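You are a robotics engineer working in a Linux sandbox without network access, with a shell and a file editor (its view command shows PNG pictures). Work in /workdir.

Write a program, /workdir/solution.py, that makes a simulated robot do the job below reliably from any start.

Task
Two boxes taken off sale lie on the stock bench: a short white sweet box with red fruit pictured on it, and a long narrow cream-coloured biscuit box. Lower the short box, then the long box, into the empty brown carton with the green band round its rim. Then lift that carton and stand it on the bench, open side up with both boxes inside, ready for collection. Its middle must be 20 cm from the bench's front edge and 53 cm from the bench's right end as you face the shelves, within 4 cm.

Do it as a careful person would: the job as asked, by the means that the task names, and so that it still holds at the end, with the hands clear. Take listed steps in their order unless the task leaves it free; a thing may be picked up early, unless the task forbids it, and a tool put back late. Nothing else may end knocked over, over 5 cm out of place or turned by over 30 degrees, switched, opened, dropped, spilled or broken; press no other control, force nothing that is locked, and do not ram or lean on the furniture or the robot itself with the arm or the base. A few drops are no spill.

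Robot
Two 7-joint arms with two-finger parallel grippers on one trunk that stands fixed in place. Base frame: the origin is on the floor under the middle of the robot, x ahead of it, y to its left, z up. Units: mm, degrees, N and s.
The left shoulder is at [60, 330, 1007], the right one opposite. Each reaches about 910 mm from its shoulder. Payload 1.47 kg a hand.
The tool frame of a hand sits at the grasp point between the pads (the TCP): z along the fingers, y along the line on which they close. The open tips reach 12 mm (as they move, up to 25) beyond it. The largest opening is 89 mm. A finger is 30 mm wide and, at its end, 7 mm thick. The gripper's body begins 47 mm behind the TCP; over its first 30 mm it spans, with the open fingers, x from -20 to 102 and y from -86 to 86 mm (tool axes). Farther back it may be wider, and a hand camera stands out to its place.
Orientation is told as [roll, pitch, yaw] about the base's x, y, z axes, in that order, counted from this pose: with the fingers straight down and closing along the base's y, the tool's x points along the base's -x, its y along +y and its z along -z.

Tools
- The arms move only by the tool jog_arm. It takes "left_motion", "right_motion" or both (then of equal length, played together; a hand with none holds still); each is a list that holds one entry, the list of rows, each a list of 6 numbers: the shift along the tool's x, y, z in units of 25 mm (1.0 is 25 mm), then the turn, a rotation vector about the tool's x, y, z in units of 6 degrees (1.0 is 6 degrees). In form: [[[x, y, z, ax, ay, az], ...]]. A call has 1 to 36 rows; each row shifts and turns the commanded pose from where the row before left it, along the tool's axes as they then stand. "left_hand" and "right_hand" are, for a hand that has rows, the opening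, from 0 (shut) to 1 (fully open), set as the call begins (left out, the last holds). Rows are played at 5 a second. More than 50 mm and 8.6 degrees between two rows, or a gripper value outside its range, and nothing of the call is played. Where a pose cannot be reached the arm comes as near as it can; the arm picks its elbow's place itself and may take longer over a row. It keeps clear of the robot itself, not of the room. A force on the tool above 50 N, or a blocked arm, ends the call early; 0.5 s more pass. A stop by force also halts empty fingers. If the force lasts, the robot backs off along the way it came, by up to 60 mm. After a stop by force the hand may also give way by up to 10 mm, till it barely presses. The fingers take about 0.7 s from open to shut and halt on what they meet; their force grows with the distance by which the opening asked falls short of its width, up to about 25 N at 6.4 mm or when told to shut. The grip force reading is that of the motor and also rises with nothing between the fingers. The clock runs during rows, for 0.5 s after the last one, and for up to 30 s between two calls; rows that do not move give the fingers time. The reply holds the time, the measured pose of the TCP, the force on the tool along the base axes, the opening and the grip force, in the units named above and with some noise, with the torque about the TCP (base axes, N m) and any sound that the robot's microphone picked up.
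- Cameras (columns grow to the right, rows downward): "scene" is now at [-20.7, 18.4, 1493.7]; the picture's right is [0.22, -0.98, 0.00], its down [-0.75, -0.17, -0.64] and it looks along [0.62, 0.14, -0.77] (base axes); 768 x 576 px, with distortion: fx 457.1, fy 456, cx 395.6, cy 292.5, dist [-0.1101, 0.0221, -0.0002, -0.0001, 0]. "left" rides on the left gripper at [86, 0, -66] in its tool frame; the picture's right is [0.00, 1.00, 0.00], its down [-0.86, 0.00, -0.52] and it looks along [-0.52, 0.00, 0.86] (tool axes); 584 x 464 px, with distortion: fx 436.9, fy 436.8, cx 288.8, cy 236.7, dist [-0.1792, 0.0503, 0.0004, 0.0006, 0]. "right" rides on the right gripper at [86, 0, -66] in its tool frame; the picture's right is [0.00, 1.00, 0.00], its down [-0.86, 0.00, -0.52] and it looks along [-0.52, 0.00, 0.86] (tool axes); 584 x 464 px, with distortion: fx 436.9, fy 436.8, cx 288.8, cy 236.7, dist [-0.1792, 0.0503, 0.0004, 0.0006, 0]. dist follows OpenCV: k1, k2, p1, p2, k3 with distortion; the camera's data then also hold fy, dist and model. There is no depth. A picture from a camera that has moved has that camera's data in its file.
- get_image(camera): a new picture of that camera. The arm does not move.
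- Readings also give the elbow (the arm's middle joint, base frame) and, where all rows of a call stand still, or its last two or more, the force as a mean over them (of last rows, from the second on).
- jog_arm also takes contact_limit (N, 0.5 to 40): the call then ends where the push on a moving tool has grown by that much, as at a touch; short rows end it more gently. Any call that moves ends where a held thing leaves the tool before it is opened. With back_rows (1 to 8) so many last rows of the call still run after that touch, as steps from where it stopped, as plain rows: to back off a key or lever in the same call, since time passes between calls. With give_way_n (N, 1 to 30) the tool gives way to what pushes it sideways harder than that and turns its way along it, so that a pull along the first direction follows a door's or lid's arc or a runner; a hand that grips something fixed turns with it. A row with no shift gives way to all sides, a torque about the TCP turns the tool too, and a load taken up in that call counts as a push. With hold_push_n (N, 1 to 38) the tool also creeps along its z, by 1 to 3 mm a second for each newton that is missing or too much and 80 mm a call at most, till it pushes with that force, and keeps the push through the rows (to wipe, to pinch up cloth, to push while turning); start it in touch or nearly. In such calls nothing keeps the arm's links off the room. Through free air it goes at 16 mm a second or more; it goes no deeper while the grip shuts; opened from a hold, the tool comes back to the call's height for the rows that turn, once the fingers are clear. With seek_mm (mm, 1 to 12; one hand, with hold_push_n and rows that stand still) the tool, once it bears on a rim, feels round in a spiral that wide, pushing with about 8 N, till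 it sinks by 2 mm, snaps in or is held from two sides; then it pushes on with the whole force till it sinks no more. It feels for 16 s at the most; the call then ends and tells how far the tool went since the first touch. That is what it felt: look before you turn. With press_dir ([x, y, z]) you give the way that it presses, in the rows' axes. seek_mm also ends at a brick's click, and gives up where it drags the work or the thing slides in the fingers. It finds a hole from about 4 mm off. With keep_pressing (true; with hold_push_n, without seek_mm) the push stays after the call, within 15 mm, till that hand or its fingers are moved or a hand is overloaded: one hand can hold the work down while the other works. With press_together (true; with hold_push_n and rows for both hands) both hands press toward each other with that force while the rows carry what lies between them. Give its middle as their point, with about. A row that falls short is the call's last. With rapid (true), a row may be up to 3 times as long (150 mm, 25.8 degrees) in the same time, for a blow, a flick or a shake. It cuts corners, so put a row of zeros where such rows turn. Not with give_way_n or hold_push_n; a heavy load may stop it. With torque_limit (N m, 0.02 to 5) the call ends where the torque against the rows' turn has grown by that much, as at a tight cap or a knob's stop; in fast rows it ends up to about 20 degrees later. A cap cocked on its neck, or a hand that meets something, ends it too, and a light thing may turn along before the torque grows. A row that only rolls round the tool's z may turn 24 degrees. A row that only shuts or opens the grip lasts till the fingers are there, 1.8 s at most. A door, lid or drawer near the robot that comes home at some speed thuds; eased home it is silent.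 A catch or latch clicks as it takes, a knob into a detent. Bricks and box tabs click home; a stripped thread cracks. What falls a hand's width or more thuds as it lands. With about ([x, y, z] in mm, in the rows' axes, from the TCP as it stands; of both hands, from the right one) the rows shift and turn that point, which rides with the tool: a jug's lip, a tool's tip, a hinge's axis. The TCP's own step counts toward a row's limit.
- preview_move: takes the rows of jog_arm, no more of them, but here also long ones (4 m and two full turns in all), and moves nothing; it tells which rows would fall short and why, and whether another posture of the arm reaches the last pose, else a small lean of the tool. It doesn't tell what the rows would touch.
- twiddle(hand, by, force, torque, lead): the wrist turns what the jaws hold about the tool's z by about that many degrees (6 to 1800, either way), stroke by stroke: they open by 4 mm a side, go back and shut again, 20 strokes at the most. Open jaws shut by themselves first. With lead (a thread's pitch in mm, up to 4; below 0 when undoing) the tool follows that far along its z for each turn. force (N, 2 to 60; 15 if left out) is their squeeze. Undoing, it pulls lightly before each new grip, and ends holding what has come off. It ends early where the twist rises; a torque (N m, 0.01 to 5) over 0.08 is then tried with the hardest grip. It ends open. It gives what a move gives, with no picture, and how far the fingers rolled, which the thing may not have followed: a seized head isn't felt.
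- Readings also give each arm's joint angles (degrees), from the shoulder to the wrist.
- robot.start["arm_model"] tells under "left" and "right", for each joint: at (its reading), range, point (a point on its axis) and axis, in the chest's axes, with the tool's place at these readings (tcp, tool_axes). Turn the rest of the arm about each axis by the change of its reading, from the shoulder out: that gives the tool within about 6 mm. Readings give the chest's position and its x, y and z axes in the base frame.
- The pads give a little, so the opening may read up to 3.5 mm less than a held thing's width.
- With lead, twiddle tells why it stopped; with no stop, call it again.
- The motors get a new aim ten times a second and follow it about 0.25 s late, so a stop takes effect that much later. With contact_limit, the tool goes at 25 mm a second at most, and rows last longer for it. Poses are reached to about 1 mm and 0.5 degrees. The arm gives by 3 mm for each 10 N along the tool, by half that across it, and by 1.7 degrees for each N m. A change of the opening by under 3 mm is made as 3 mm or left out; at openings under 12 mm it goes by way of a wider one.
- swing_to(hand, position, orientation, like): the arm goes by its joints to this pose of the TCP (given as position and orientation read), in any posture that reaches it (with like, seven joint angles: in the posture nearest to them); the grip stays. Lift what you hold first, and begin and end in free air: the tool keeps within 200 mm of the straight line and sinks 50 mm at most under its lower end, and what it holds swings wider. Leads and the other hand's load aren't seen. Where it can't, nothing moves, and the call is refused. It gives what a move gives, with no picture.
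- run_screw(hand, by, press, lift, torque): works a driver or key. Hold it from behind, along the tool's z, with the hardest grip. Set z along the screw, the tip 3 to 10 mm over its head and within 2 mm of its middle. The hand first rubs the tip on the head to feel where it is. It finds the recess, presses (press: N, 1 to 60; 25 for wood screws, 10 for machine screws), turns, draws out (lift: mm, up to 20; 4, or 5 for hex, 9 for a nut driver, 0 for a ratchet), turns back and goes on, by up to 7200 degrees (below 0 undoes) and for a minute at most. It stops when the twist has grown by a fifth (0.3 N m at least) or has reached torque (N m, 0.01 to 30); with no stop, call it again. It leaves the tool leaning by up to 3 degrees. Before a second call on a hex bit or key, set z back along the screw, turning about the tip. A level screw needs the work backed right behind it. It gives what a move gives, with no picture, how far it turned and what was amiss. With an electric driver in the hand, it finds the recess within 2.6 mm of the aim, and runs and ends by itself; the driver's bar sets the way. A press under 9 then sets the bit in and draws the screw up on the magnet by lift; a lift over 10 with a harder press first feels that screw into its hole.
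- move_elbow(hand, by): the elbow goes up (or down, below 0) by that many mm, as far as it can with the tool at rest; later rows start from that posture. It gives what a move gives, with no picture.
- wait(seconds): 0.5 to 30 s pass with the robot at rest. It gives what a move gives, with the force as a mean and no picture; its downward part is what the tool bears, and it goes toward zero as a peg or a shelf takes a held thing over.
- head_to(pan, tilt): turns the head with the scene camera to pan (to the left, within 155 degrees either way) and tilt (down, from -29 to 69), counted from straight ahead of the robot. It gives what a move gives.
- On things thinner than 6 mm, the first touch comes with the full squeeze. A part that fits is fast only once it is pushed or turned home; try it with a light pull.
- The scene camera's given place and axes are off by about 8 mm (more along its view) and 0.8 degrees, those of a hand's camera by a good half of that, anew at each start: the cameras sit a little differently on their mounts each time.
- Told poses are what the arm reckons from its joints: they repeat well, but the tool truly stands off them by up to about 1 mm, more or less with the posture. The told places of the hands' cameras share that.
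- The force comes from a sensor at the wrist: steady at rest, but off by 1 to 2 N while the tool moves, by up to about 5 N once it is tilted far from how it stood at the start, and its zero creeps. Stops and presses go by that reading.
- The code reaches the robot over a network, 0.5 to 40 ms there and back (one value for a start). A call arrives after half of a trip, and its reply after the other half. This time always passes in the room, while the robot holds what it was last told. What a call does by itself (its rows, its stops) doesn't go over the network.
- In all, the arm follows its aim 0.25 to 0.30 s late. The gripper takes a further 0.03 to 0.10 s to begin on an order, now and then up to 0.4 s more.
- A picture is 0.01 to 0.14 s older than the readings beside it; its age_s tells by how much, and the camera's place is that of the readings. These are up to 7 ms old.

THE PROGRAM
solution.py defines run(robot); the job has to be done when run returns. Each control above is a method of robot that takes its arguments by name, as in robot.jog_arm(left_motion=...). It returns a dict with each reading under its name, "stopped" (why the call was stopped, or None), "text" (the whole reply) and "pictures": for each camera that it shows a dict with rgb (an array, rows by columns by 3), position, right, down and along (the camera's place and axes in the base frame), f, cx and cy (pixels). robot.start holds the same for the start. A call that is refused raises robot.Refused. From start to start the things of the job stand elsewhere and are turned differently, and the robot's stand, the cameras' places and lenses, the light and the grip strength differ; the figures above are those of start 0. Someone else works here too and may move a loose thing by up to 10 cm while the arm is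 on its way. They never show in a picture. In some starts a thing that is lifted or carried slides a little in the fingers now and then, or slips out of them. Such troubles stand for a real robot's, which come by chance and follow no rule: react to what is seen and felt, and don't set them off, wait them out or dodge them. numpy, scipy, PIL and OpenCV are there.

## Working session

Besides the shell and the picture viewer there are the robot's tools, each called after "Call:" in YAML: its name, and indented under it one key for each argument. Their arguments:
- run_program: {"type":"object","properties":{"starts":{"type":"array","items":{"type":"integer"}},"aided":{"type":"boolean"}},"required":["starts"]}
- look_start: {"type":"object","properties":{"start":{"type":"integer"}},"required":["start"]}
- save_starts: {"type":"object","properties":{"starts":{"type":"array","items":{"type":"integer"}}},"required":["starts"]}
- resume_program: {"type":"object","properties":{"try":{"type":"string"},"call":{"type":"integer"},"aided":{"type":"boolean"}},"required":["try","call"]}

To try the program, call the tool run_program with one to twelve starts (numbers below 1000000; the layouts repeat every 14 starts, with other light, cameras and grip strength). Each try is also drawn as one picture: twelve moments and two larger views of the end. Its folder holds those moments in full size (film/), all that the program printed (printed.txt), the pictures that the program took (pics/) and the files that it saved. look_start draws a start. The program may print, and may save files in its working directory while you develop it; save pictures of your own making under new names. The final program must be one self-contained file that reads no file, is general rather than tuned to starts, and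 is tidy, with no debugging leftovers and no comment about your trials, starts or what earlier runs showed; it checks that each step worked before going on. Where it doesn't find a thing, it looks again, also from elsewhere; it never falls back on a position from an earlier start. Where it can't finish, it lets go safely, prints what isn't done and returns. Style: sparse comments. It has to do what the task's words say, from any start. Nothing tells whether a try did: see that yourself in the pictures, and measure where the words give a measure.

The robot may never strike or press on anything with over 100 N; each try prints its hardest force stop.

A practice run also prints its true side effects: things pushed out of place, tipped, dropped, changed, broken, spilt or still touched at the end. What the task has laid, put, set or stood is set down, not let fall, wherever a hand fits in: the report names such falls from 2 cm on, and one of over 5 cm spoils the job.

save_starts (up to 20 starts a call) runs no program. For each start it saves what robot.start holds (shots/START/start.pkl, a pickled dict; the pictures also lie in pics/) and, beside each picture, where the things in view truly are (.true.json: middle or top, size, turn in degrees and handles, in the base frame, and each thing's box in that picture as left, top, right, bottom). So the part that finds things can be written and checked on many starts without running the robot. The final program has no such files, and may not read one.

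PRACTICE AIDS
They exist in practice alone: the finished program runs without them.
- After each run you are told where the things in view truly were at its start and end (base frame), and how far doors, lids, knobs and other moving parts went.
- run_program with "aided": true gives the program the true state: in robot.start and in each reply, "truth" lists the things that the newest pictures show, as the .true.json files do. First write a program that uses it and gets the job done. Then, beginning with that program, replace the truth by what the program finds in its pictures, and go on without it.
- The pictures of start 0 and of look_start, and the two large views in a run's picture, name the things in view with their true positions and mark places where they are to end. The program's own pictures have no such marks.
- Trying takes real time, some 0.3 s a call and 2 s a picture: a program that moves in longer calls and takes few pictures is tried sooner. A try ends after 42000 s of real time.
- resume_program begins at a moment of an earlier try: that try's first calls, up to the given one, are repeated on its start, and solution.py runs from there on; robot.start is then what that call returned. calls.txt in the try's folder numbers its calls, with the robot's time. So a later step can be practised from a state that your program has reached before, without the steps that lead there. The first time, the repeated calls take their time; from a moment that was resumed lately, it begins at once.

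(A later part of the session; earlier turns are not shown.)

View /workdir/runs/017_start10/film.png

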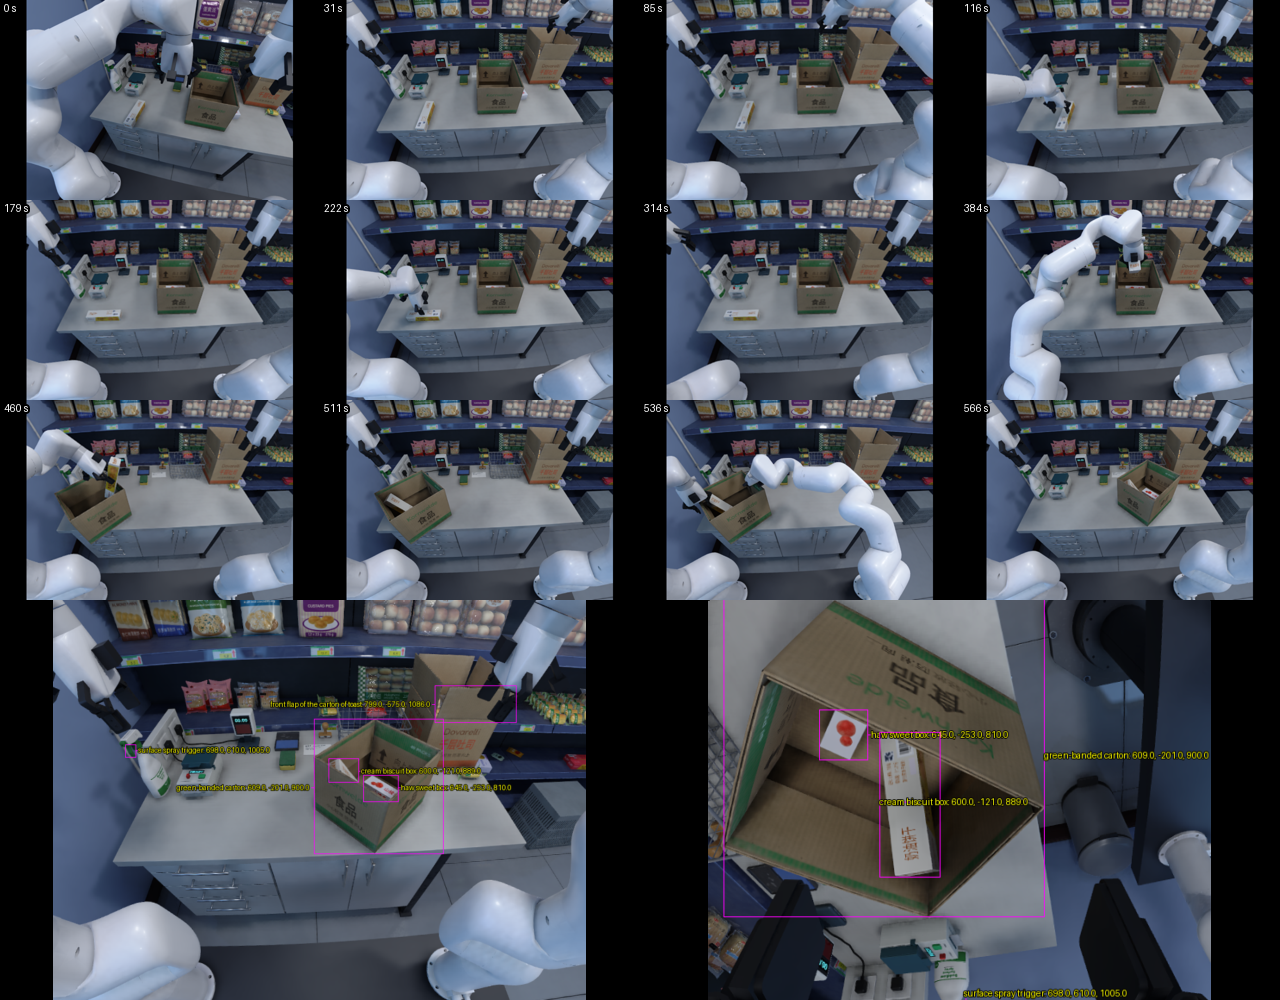

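```bash
cd /workdir && wc -l src/*.py && cat mk.sh && cat src/a_base.py src/b_see.py
```

```text
  221 src/a_base.py
  117 src/b_see.py
  224 src/c_find.py
   19 src/collect.py
  207 src/d_plan.py
  474 src/e_job.py
   11 src/x1.py
   11 src/x2.py
   42 src/z_dev.py
 1326 total
cat src/a_base.py src/b_see.py src/c_find.py src/d_plan.py src/e_job.py src/z_dev.py > solution.py; python3 -c "import solution"
"""Pack the sweet box and the biscuit box into the green-banded carton, then stand it ready for collection."""
from itertools import combinations

import cv2
import numpy as np
from scipy.optimize import least_squares
from scipy.spatial import cKDTree
from scipy.spatial.transform import Rotation

BENCH_Z = 780.0
SHORT, LONG, CARTON, BENCH = "sweet box", "biscuit box", "carton", "bench"
SIZE = {SHORT: (150.0, 52.0, 50.0), LONG: (222.0, 56.0, 46.0), CARTON: (302.0, 263.0, 240.0), BENCH: (720.0, 1400.0, 0.0)}
WALL, FLAP_LEAN, FLAP_LENGTH = 7.0, 6.0, 130.0
RIM_Z, FLOOR_Z = BENCH_Z + SIZE[CARTON][2], BENCH_Z + 5.0
GOAL_FROM_FRONT, GOAL_FROM_RIGHT = 200.0, 530.0

SIDE = {"left": 1, "right": -1}
SHOULDER = {hand: np.array([60.0, 330.0 * s, 1007.0]) for hand, s in SIDE.items()}
UPPER_ARM, FOREARM, FOREARM_BEND = 297.7, 351.2, np.radians(12.75)
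WRIST_BACK, WRIST_ASIDE, MAX_SPAN = 247.0, 76.0, 634.0
FULL_OPEN = 89.0
X, Y, Z = np.eye(3)
FINGERS_DOWN = np.diag([-1.0, 1.0, -1.0])


class Mishap(Exception):
    """A step went wrong, and is to be tried again after a new look."""


class GiveUp(Exception):
    """The job cannot be finished."""


# ---------------------------------------------------------------- geometry

def norm(v):
    return np.linalg.norm(v, axis=-1)


def dot(a, b):
    return (a * b).sum(-1)


def unit(v):
    return v / np.maximum(norm(v), 1e-9)[..., None]


def wrap(degrees, period=360.0):
    return (degrees + period / 2) % period - period / 2


def turn(rotvec):
    """Rotation matrices from rotation vectors in degrees."""
    rotvec = np.array(rotvec, float)
    return Rotation.from_rotvec(rotvec.reshape(-1, 3), degrees=True).as_matrix().reshape(rotvec.shape + (3,))


def turn_of(matrix):
    return Rotation.from_matrix(matrix).as_rotvec(degrees=True)


def about(axis, degrees):
    return turn(np.multiply.outer(degrees, axis))


def apply(matrix, v):
    return (matrix @ np.asarray(v, float)[..., None])[..., 0]


def heading(v):
    return np.degrees(np.arctan2(v[..., 1], v[..., 0]))


def grid(*axes):
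    return [a.ravel() for a in np.meshgrid(*axes, indexing="ij")]


def tool_axes(yaw, pitch=0.0):
    """Fingers down with the tool's x toward yaw, then pitched so that they point that way too."""
    return about(Z, np.add(yaw, 180.0)) @ FINGERS_DOWN @ about(Y, pitch)


class Block:
    """A cuboid with its middle p and axes R."""

    def __init__(self, name, size, p, R):
        self.name, self.size, self.p, self.R = name, np.array(size, float), np.array(p, float), np.array(R, float)

    @property
    def yaw(self):
        return float(heading(self.R[:, 0]))

    def world(self, local):
        return self.p + np.asarray(local, float) @ self.R.T

    def local(self, points):
        return (points - self.p) @ self.R

    def seen_from(self, p, R):
        """The block in the frame with origin p and axes R."""
        return Block(self.name, self.size, (self.p - p) @ R, R.T @ self.R)

    def fixed_to(self, p, R):
        """The reverse of seen_from."""
        return Block(self.name, self.size, p + R @ self.p, R @ self.R)

    def moved(self, change):
        """The block shifted (mm) and turned (degrees) in its own axes."""
        return Block(self.name, self.size, self.world(change[:3]), self.R @ turn(change[3:]))

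    def distance(self, points):
        over = np.abs(self.local(points)) - self.size / 2
        return norm(np.maximum(over, 0)) + np.minimum(over.max(-1), 0)

    def hides(self, eye, points, margin=3.0):
        """Whether the block stands between the eye and each point; a carton is open at the top."""
        start, way = self.local(eye), (points - eye) @ self.R
        way = np.where(np.abs(way) < 1e-6, 1e-6, way)
        half = self.size / 2 + margin
        a, b = (-half - start) / way, (half - start) / way
        enter, leave = np.minimum(a, b).max(-1), np.maximum(a, b).min(-1)
        hidden = (enter < leave) & (enter < 1) & (leave > 0)
        if self.name == CARTON:
            at_rim = start + way * ((self.size[2] / 2 - start[2]) / way[..., 2:])
            through = (np.abs(at_rim[..., :2]) < self.size[:2] / 2 - WALL - margin).all(-1) | (enter < 0)
            hidden &= ~(through & (leave > 1))
        return hidden


# ---------------------------------------------------------------- arm

def posture(hand, p, R):
    """Wrist centre, forearm direction, wrist offset direction and span of the arm with its elbow up."""
    z = R[..., 2]
    back = p - WRIST_BACK * z
    fore = (back - SHOULDER[hand]) * [1, 1, 0]
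    for _ in range(4):
        aside = unit(fore - dot(fore, z)[..., None] * z)
        wrist = back - WRIST_ASIDE * aside
        span = norm(wrist - SHOULDER[hand])
        out = unit(wrist - SHOULDER[hand])
        cos = (FOREARM ** 2 + span ** 2 - UPPER_ARM ** 2) / (2 * FOREARM * span)
        bend = (np.arccos(np.clip(cos, -1, 1)) + FOREARM_BEND)[..., None]
        fore = out * np.cos(bend) - unit(Z - out[..., 2:] * out) * np.sin(bend)
    return wrist, fore, aside, span


def reachable(hand, p, R, slack=3.0):
    _, fore, aside, span = posture(hand, p, R)
    return ((span < MAX_SPAN + slack) & (span > 230) & (dot(fore, R[..., 2]) < np.cos(np.radians(18)))
            & (dot(aside, R[..., 0]) > np.cos(np.radians(155))))


def leaned(hand, p, R):
    """R, leaned away from the shoulder as far as the reach demands."""
    axis = unit(np.cross(p - SHOULDER[hand], Z))
    angle = np.zeros(np.shape(p)[:-1])
    for _ in range(5):
        span = posture(hand, p, turn(axis * angle[..., None]) @ R)[3]
        angle = np.clip(angle + (span - MAX_SPAN) / 4.0, 0, 45)
    return turn(axis * angle[..., None]) @ R


def tip_reach(width):
    """How far the fingertips stand beyond the grasp point."""
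    return np.sqrt(55.0 ** 2 - (width / 2 - 8.9) ** 2) - 30.0


def hand_balls(width):
    """Spheres (x, y, z, radius) that cover the hand, in its own axes."""
    half, tip = width / 2, tip_reach(width)
    knuckle = 58.0 + 0.32 * width
    balls = [(90, 0, -76, 24), (55, 0, -100, 16), (-33, 0, -97, 29), (0, 0, -160, 42), (0, 0, -200, 42), (0, 0, -245, 43)]
    for s in (-1, 1):
        balls += [(x, s * (half + 4), tip - 4, 4) for x in (-11, 0, 11)]
        balls += [(x, s * (half + 6), tip - 17, 6) for x in (-9, 9)]
        balls += [(x, s * (half + 9), tip - 32, 9) for x in (-7, 7)]
        balls += [(x, s * (knuckle - 10), z, 10) for x in (-7, 7) for z in (-52, -68)]
        balls += [(0, s * (half + 14), tip - 48, 15), (0, s * 33, -64, 21), (0, s * 25, -95, 30), (0, s * 14, -130, 38)]
    return np.array(balls + [(0, 48, -160, 13)], float)


def robot_balls(hand, p, R, width):
    """Centres and radii of spheres that cover the hand and the forearm at these poses."""
    balls = hand_balls(width)
    wrist, fore, aside, _ = posture(hand, p, R)
    across = np.cross(aside, R[..., 2])
    links = [wrist + 40 * aside] + [wrist + s * 45 * across - back * fore for s in (-1, 1) for back in (0, 55)]
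    links += [wrist - back * fore for back in (0, 110, 160, 210, 270, 330)]
    centres = np.concatenate([p[..., None, :] + balls[:, :3] @ np.swapaxes(R, -1, -2), np.stack(links, -2)], -2)
    return centres, np.r_[balls[:, 3], [44] * 6, 48, 52, 56, 62, 66]


def split_axes(hand, p, R):
    """Tilt and yaw of the tool; the yaw counts from the arm's direction, so that the last joint's stop lies at 180."""
    axis = np.cross(-Z, R[..., 2])
    tilt = unit(axis) * np.degrees(np.arctan2(norm(axis), -R[..., 2, 2]))[..., None]
    return tilt, wrap(heading(apply(turn(-tilt), R[..., 0])) - heading(p - SHOULDER[hand]))


def line(hand, start, end, step=30.0, count=None, lag=1.0):
    """Poses along the straight way from start to end, without the start. With lag over 1 the hand turns late."""
    (tilt0, yaw0), (tilt1, yaw1) = split_axes(hand, *start), split_axes(hand, *end)
    angle = np.hypot(norm(tilt1 - tilt0), yaw1 - yaw0)
    count = count or int(max(1, np.ceil(norm(end[0] - start[0]) / step), np.ceil(angle / 7.0)))
    t = np.arange(1, count + 1) / count
    p = start[0] + np.outer(t, end[0] - start[0])
    return p, turn(tilt0 + np.outer(t, tilt1 - tilt0)) @ tool_axes(heading(p - SHOULDER[hand]) + yaw0 + t ** lag * (yaw1 - yaw0))


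def rows_for(start, p, R):
    """jog_arm rows that lead through these poses, cut up where a step would be too long."""
    rows, (p0, R0) = [], start
    for p1, R1 in zip(p, R):
        twist = turn_of(R0.T @ R1)
        parts = int(max(1, np.ceil(norm(p1 - p0) / 48.0), np.ceil(norm(twist) / 8.4)))
        for k in range(parts):
            shift = (R0 @ turn(twist * k / parts)).T @ (p1 - p0) / parts
            rows.append([*map(float, shift / 25.0), *map(float, twist / parts / 6.0)])
        p0, R0 = p1, R1
    return rows

# ---------------------------------------------------------------- pictures

class View:
    """A picture with its camera. mount is the camera's error (degrees, mm), shared by all its pictures."""

    def __init__(self, camera, picture, mount, hands):
        self.camera, self.mount, self.hands, self.mask = camera, mount, hands, None
        self.rgb = np.ascontiguousarray(picture["rgb"], np.uint8)
        self.told_R = Rotation.from_matrix(np.array([picture[k] for k in ("right", "down", "along")]).T).as_matrix()
        self.told_p = np.array(picture["position"], float)
        self.focal = np.array([picture["f"], picture.get("fy", picture["f"])], float)
        self.centre = np.array([picture["cx"], picture["cy"]], float)
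        self.dist = np.array(picture.get("dist", np.zeros(5)), float)
        self.log = np.log(cv2.GaussianBlur(self.rgb.astype(np.float32), (0, 0), 0.8) + 12)

    def pose(self, mount=None):
        mount = self.mount if mount is None else mount
        return self.told_p + self.told_R @ mount[3:], self.told_R @ turn(mount[:3])

    def project(self, points):
        p, R = self.pose()
        local = (points - p) @ R
        depth = np.maximum(local[..., 2], 1e-3)
        x, y = local[..., 0] / depth, local[..., 1] / depth
        r2 = np.minimum(x * x + y * y, 3.0)
        k1, k2, p1, p2, k3 = self.dist
        gain = np.maximum(1 + r2 * (k1 + r2 * (k2 + r2 * k3)), 0.6)
        xy = np.stack([x * gain + 2 * p1 * x * y + p2 * (r2 + 2 * x * x),
                       y * gain + 2 * p2 * x * y + p1 * (r2 + 2 * y * y)], -1)
        return np.clip(xy, -5, 5) * self.focal + self.centre

    def local_rays(self, pixels):
        xy = ((pixels - self.centre) / self.focal).reshape(-1, 1, 2).astype(float)
        xy = cv2.undistortPointsIter(xy, np.eye(3), self.dist, None, None, (cv2.TERM_CRITERIA_COUNT, 15, 0))[:, 0]
        return unit(np.c_[xy, np.ones(len(xy))]).reshape(pixels.shape[:-1] + (3,))

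    def sample(self, pixels, image=None):
        image = self.log if image is None else image
        flat = pixels.reshape(-1, 2).astype(np.float32)
        sheet = np.resize(flat, (len(flat) // 1024 + 1, 1024, 2))
        values = cv2.remap(image, sheet, None, cv2.INTER_LINEAR, borderMode=cv2.BORDER_REPLICATE)
        return values.reshape((-1,) + image.shape[2:])[:len(flat)].reshape(pixels.shape[:-1] + image.shape[2:])

    def free_of_robot(self):
        if self.mask is None:
            self.mask = np.zeros(self.rgb.shape[:2], np.uint8)
            self.mask[3:-3, 3:-3] = 255
            eye, R = self.pose()
            rim = np.array([(np.cos(a), np.sin(a), 0) for a in np.arange(12) * np.pi / 6]) @ R.T
            for hand, state in self.hands.items():
                for centre, radius in zip(*robot_balls(hand, *state)):
                    if (centre - eye) @ R[:, 2] > radius + 25 and not (hand == self.camera and radius > 16):
                        outline = self.project(centre + (radius + (3 if hand == self.camera else 8)) * rim)
                        cv2.fillConvexPoly(self.mask, cv2.convexHull(outline.astype(np.int32)), 0)
        return self.mask

    def sees(self, points, others=()):
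        """Pixels of these points, and which of them are in open view."""
        pixels = self.project(points)
        seen = self.sample(pixels, self.free_of_robot()) > 250
        for other in others:
            seen &= ~other.hides(self.pose()[0], points)
        return pixels, seen


def ray_gap(p0, d0, p1, d1):
    """Angular miss (mrad) of pairs of rays, and how far away they pass each other."""
    cross = np.cross(d0, d1)
    size2 = np.maximum(dot(cross, cross), 1e-9)
    t0 = dot(np.cross(p1 - p0, d1), cross) / size2
    t1 = dot(np.cross(p1 - p0, d0), cross) / size2
    miss = 1000 * dot(p1 - p0, cross) / np.sqrt(size2) / np.maximum(np.hypot(t0, t1), 100)
    return miss, np.minimum(t0, t1)


def calibrate(views, mounts):
    """Estimates the cameras' mounting errors from features that are seen in several pictures."""
    sift = cv2.SIFT_create(1500, contrastThreshold=0.015)
    found = []
    for view in views:
        grey = cv2.createCLAHE(2.0, (4, 4)).apply(cv2.cvtColor(view.rgb, cv2.COLOR_RGB2GRAY))
        keys, codes = sift.detectAndCompute(grey, None)
        if len(keys) >= 10:
            rays = view.local_rays(np.array([k.pt for k in keys]) - 0.25)
            found.append((view, rays, np.sqrt(codes / codes.sum(1, keepdims=True)), np.array([k.size for k in keys])))
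    pairs = []
    for (v0, rays0, codes0, sizes), (v1, rays1, codes1, _) in combinations(found, 2):
        (p0, R0), (p1, R1) = v0.pose(), v1.pose()
        if norm(p1 - p0) < 60:
            continue
        likeness = codes0 @ codes1.T
        best = likeness.argmax(1)
        second, first = np.sort(likeness, 1)[:, -2:].T
        a = np.flatnonzero((1 - first < 0.7 * (1 - second)) & (likeness.argmax(0)[best] == np.arange(len(best))))
        d0, d1 = rays0[a], rays1[best[a]]
        miss, depth = ray_gap(p0, d0 @ R0.T, p1, d1 @ R1.T)
        good = (np.abs(miss) < 35) & (depth > 200) & (depth < 1300) & (sizes[a] < 12)
        if good.sum() >= 4:
            pairs.append((v0, d0[good], v1, d1[good]))
    names = list(mounts)
    spread = np.concatenate([np.repeat([0.8, 8.0] if n == "scene" else [0.45, 4.5], 3) for n in names])

    def residuals(x, scale):
        mount = dict(zip(names, x.reshape(-1, 6)))
        out = [x / spread]
        for v0, d0, v1, d1 in pairs:
            (p0, R0), (p1, R1) = v0.pose(mount[v0.camera]), v1.pose(mount[v1.camera])
            miss = ray_gap(p0, d0 @ R0.T, p1, d1 @ R1.T)[0]
            out.append(miss / np.hypot(miss, scale) * min(1.0, np.sqrt(25 / len(miss))))
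        return np.concatenate(out)

    x = np.concatenate([mounts[n] for n in names])
    for scale in (12.0, 5.0, 2.5):
        x = least_squares(residuals, x, args=(scale,), x_scale=spread, max_nfev=25).x
    for name, mount in zip(names, x.reshape(-1, 6)):
        mounts[name][:] = mount
```

```bash
cd /workdir && cat src/c_find.py
```

```text
# ---------------------------------------------------------------- finding things

LIKELY, SURE = 0.5, 0.58


def outline_map(views, z, low, high, others, cell):
    """Direction of the edges that lie in the level plane z, as doubled angles averaged over the views."""
    xs, ys = np.arange(low[0], high[0], cell), np.arange(low[1], high[1], cell)
    points = np.stack(np.broadcast_arrays(xs[:, None], ys, z), -1)
    total, count = np.zeros(points.shape[:2], complex), np.zeros(points.shape[:2])
    for view in views:
        pixels, seen = view.sees(points, others)
        seen = cv2.erode(seen.astype(np.uint8), np.ones((3, 3))) > 0
        image = view.sample(pixels)
        gx, gy = cv2.Sobel(image, -1, 0, 1, scale=0.25), cv2.Sobel(image, -1, 1, 0, scale=0.25)
        doubled = ((gx + 1j * gy) ** 2).mean(-1)
        total += seen * doubled / (np.abs(doubled) + 0.05 ** 2)
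        count += seen
    return xs, ys, total / np.maximum(count + 0.3, 1)


def rectangle_peaks(views, name, size, z, low, high, others, yaws, keep, cell=3.0):
    """The level blocks whose top outline is best borne out by the pictures."""
    margin = norm(np.array(size[:2])) / 2 + 10
    xs, ys, field = outline_map(views, z, np.subtract(low, margin), np.add(high, margin), others, cell)
    n = int(margin / cell)
    offsets = np.stack(np.meshgrid(*[np.arange(-n, n + 1) * cell] * 2, indexing="ij"), -1)
    shape = [cv2.getOptimalDFTSize(k) for k in field.shape]
    spectrum = np.fft.fft2(field, shape)
    scores = []
    for yaw in yaws:
        over = np.abs(offsets @ about(Z, yaw)[:2, :2]) - np.array(size[:2]) / 2
        sides = np.maximum(1 - np.abs(over) / (1.3 * cell), 0) * (over[..., ::-1] < -cell)
        sides /= sides.sum((0, 1)) * 2
        kernel = (sides[..., 0] - sides[..., 1]) * np.exp(-2j * np.radians(yaw))
        scores.append(np.fft.ifft2(spectrum * np.fft.fft2(kernel, shape)).real[2 * n:len(xs), 2 * n:len(ys)])
    scores = np.array(scores)
    best, peaks = scores.max(0), []
    for _ in range(keep):
        i, j = np.unravel_index(best.argmax(), best.shape)
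        peaks.append(Block(name, size, (xs[i + n], ys[j + n], z - size[2] / 2), about(Z, yaws[scores[:, i, j].argmax()])))
        best[max(i - 5, 0):i + 6, max(j - 5, 0):j + 6] = -1
    return peaks


def edge_pieces(size, length=28.0):
    """Short pieces of a cuboid's edges: their points, directions and the two faces that meet there."""
    points, ways, faces = [], [], []
    for k in range(3):
        i, j = (k + 1) % 3, (k + 2) % 3
        count = int(round(size[k] / length))
        along = np.linspace(-size[k] / 2 + 3, size[k] / 2 - 3, 6 * count).reshape(count, 6)
        for a, b in ((-1, -1), (-1, 1), (1, -1), (1, 1)):
            for piece in along:
                faces.append([a * np.eye(3)[i], b * np.eye(3)[j]])
                points.append(np.sum(faces[-1], 0) * size / 2 + np.outer(piece, np.eye(3)[k]))
                ways.append(np.eye(3)[k])
    return np.array(points), np.array(ways), np.array(faces)


def match_edges(view, block, others, reach):
    """For the pieces of the block's edges that the view shows: where the nearest strong edge lies in the picture."""
    local, ways, faces = edge_pieces(block.size)
    eye = view.pose()[0]
    middle = local.mean(1)
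    facing = dot(faces, unit(block.local(eye) - middle)[:, None])
    pixels, seen = view.sees(block.world(local), others)
    tangent = view.project(block.world(middle + ways)) - view.project(block.world(middle))
    use = seen.all(1) & (facing.max(1) > 0.02) & (norm(tangent) > 0.15) & ~((facing.max(1) < 0.12) & (faces[..., 2].sum(1) < 1))
    if block.name == BENCH:
        use &= (faces[..., 2].sum(1) > 0) & (faces[..., 0].sum(1) < 1)
    if not use.any():
        return None
    pixels, middle, normal = pixels[use], middle[use], unit(tangent[use])[:, ::-1] * [1, -1]
    scale = view.focal[0] / norm(block.world(middle) - eye)
    steps = np.arange(-24, 25) / 24.0 * (np.maximum(reach * scale, 2.0)[:, None] * 1.6)
    probe = pixels[:, None] + steps[:, :, None, None] * normal[:, None, None]
    shift = np.maximum(0.7, 0.5 * scale)[:, None, None, None] * normal[:, None, None]
    strength = norm((view.sample(probe + shift) - view.sample(probe - shift)).mean(2)) / np.sqrt(3)
    peak = np.zeros(strength.shape, bool)
    peak[:, 1:-1] = (strength[:, 1:-1] >= strength[:, 2:]) & (strength[:, 1:-1] > strength[:, :-2])
    merit = peak * strength / (strength + 0.08) * np.exp(-2.0 * np.linspace(-1, 1, 49) ** 2)
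    pick = (np.arange(len(middle)), merit.argmax(1))
    weight = peak[pick] * strength[pick] ** 2 / (strength[pick] ** 2 + 0.025 ** 2)
    return middle, normal, dot(view.project(block.world(middle)), normal) + steps[pick], weight, scale, np.abs(ways[use]).argmax(1)


def fit_edges(views, block, others=(), free=(0, 1, 5), reaches=(8.0, 5.0, 3.0, 2.5)):
    """Moves the block till its edges lie on those in the pictures; tells the share of edge pieces that agree."""
    basis = np.eye(6)[list(free)]
    for reach in reaches:
        matches = [(view, m) for view in views for m in [match_edges(view, block, others, reach)] if m]
        if not matches:
            return block, 0.0, 0
        weight, scale, axis = (np.concatenate([m[k] for _, m in matches]) for k in (3, 4, 5))
        noise = np.hypot(0.6, 0.8 * scale)

        def misses(b):
            return np.concatenate([dot(v.project(b.world(m[0])), m[1]) - m[2] for v, m in matches]) / noise

        for _ in range(3):
            miss = misses(block)
            slope = np.stack([(misses(block.moved(0.1 * e)) - miss) / 0.1 for e in basis], 1)
            trust = weight / (1 + (miss / (0.4 * reach)) ** 2)
            normal_matrix = slope.T @ (slope * trust[:, None]) + 0.05 * np.eye(len(basis))
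            block = block.moved(-np.linalg.solve(normal_matrix, slope.T @ (miss * trust)) @ basis)
    agree = weight * np.exp(-0.5 * (misses(block) / 1.3) ** 2)
    share = min(agree[axis == k].sum() / ((axis == k).sum() + 0.5) for k in (0, 1))
    return block, float((share + agree.mean()) / 2), len(agree)


def colour_shares(views, block, others):
    """Shares of a box's visible faces that are red, yellow to orange, and dark, next to its own white."""
    half, sums = block.size / 2, np.zeros(4)
    for view in views:
        eye, colours = block.local(view.pose()[0]), []
        for k in range(3):
            if abs(eye[k]) - half[k] > 0.3 * norm(eye):
                axes = [[np.sign(eye[k]) * half[k]] if i == k else np.arange(5 - half[i], half[i] - 4, 3) for i in range(3)]
                pixels, seen = view.sees(block.world(np.stack(grid(*axes), 1)), others)
                colours.append(view.sample(pixels[seen]) if seen.any() else np.zeros((0, 3)))
        colours = np.concatenate(colours) if colours else []
        if len(colours) > 80:
            r, g, b = (colours - np.median(colours[colours[:, 2] >= np.percentile(colours[:, 2], 70)], 0)).T
            sums += [((r - g > 0.3) & (g - b < 0.6 * (r - g))).sum(), ((r - b > 0.12) & (g - b > 0.3 * (r - b))).sum(),
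                     (np.maximum(r, g) < -0.7).sum(), len(colours)]
    return sums[:3] / max(sums[3], 1)


def green_share(views, block):
    """Share of the band at a carton's foot that is greener than the wall above it."""
    half, green = block.size / 2, [False]
    for view in views:
        eye = block.local(view.pose()[0])
        for k in range(2):
            if abs(eye[k]) - half[k] > 0.2 * norm(eye):
                axes = [[np.sign(eye[k]) * half[k]] if i == k else np.linspace(-0.85, 0.85, 15) * half[i] for i in range(2)]
                pixels, seen = view.sees(block.world(np.stack(grid(*axes, [12 - half[2], 90.0]), 1)))
                band, wall = view.sample(pixels).reshape(-1, 2, 3)[seen.reshape(-1, 2).all(1)].transpose(1, 0, 2)
                green += list((band - wall)[:, 1] - (band - wall)[:, 0] > 0.15)
    return np.mean(green)


def looks_like(name, views, block, others):
    if name == CARTON:
        return green_share(views, block) > 0.5
    if name == BENCH:
        return True
    red, _, dark = colour_shares(views, block, others)
    return dark < 0.25 and (red > 0.04 if name == SHORT else red < 0.03)


def search(name, sizes, views, low, high, others):
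    """The best match for a thing that stands on the bench with its middle between low and high, and its quality."""
    yaws, cell = (np.arange(-9, 9.1, 0.75), 5.0) if name == BENCH else (np.arange(0, 180, 3.0), 3.0)
    best = (None, 0.0)
    for size in sizes:
        for peak in rectangle_peaks(views, name, size, BENCH_Z + size[2], low, high, others, yaws, 4, cell):
            block, quality, count = fit_edges(views, peak, others)
            apart = name == BENCH or all(thing.distance(block.p) > 10 for thing in others)
            if quality > best[1] and count >= 8 and apart and looks_like(name, views, block, others):
                best = block, quality
    return best


def pale_block(name, view, carton, inside, cell=3.0):
    """The bounds of a further pale thing in the brown carton, however it lies there."""
    us, vs = [np.arange(-half, half, cell) for half in carton.size[:2] / 2 - 18]
    z = FLOOR_Z + SIZE[name][2]
    points = carton.world(np.stack(np.broadcast_arrays(us[:, None], vs, z - carton.p[2]), -1))
    pixels, seen = view.sees(points, [carton])
    if seen.mean() < 0.5:
        return None
    colour = view.sample(pixels, cv2.GaussianBlur(view.log, (0, 0), 1.0))
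    paleness = colour[..., 2] - 0.85 * colour[..., 0]
    pale = (seen & (paleness > np.percentile(paleness[seen], 35) + 0.16)).astype(np.uint8)
    pale = cv2.morphologyEx(pale, cv2.MORPH_OPEN, np.ones((3, 3)))
    if pale.sum() * cell ** 2 < sum(np.prod(box.size[:2]) for box in inside) + 0.25 * np.prod(SIZE[name][:2]):
        return None
    _, labels = cv2.connectedComponents(cv2.dilate(pale, np.ones((3, 3))))
    new = (pale > 0) & np.all([box.distance(points) > 8 for box in inside], 0)
    new = new if new.any() else pale > 0
    patch = points[new & (labels == np.bincount(labels[new]).argmax())]
    (x, y), (length, width), angle = cv2.minAreaRect(patch[:, :2].astype(np.float32))
    return Block(name, (length + cell, width + cell, z - FLOOR_Z), (x, y, (z + FLOOR_Z) / 2), about(Z, angle))


def fit_held(views, box, tool):
    """Where a held box sits: it can only slide along the pads and turn about the line that they close on."""
    trials = [box]
    for x, z, angle in zip(*grid((-30, -15, 0, 15, 30), (0, 12), (-24, -12, 0, 12, 24))):
        swing = about(tool[1][:, 1], angle)
        trials.append(Block(box.name, box.size, tool[0] + swing @ (box.p - tool[0] + tool[1] @ [x, 0, z]), swing @ box.R))
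    rough = sorted((fit_edges(views, t, (), (0, 2, 4), (9.0, 5.0)) for t in trials), key=lambda fit: -fit[1])
    return max((fit_edges(views, b, (), (0, 2, 4), (4.0, 2.5)) for b, _, _ in rough[:4]), key=lambda fit: fit[1])[:2]


def clutter_points(views):
    """Points on whatever stands on the bench, by a plane sweep over three pictures taken side by side."""
    first = views[0]
    eye, R = first.pose()
    pixels = np.stack(np.meshgrid(*[np.arange(0, n, 2.0) for n in first.rgb.shape[1::-1]]), -1)
    rays = first.local_rays(pixels) @ R.T
    greys = [cv2.GaussianBlur(v.log.mean(2), (0, 0), 0.7) - cv2.GaussianBlur(v.log.mean(2), (0, 0), 3) for v in views]
    base = first.sample(pixels, greys[0])
    power = cv2.blur(base * base, (5, 5))
    heights = np.arange(BENCH_Z - 28, BENCH_Z + 330, 7.0)
    scores = []
    for z in heights:
        points = eye + rays * ((z - eye[2]) / np.minimum(rays[..., 2:], -0.2))
        score = 1.0
        for view, grey in zip(views[1:], greys[1:]):
            at, seen = view.sees(points)
            image = view.sample(at, grey)
            likeness = 2 * cv2.blur(base * image, (5, 5)) / (power + cv2.blur(image * image, (5, 5)) + 1e-5)
            score = np.minimum(score, likeness * seen)
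        scores.append(score.astype(np.float32))
    scores = np.array(scores)
    z = heights[scores.argmax(0)]
    rival = np.where(np.abs(heights[:, None, None] - z) > 25, scores, -1).max(0)
    points = eye + rays * ((z - eye[2])[..., None] / np.minimum(rays[..., 2:], -0.2))
    good = (scores.max(0) > np.maximum(0.8, rival + 0.15)) & (np.abs(base) > 0.02) & (z > BENCH_Z + 22) & (z < heights[-1])
    return points[good & (first.sample(pixels, first.free_of_robot()) > 250)]
```

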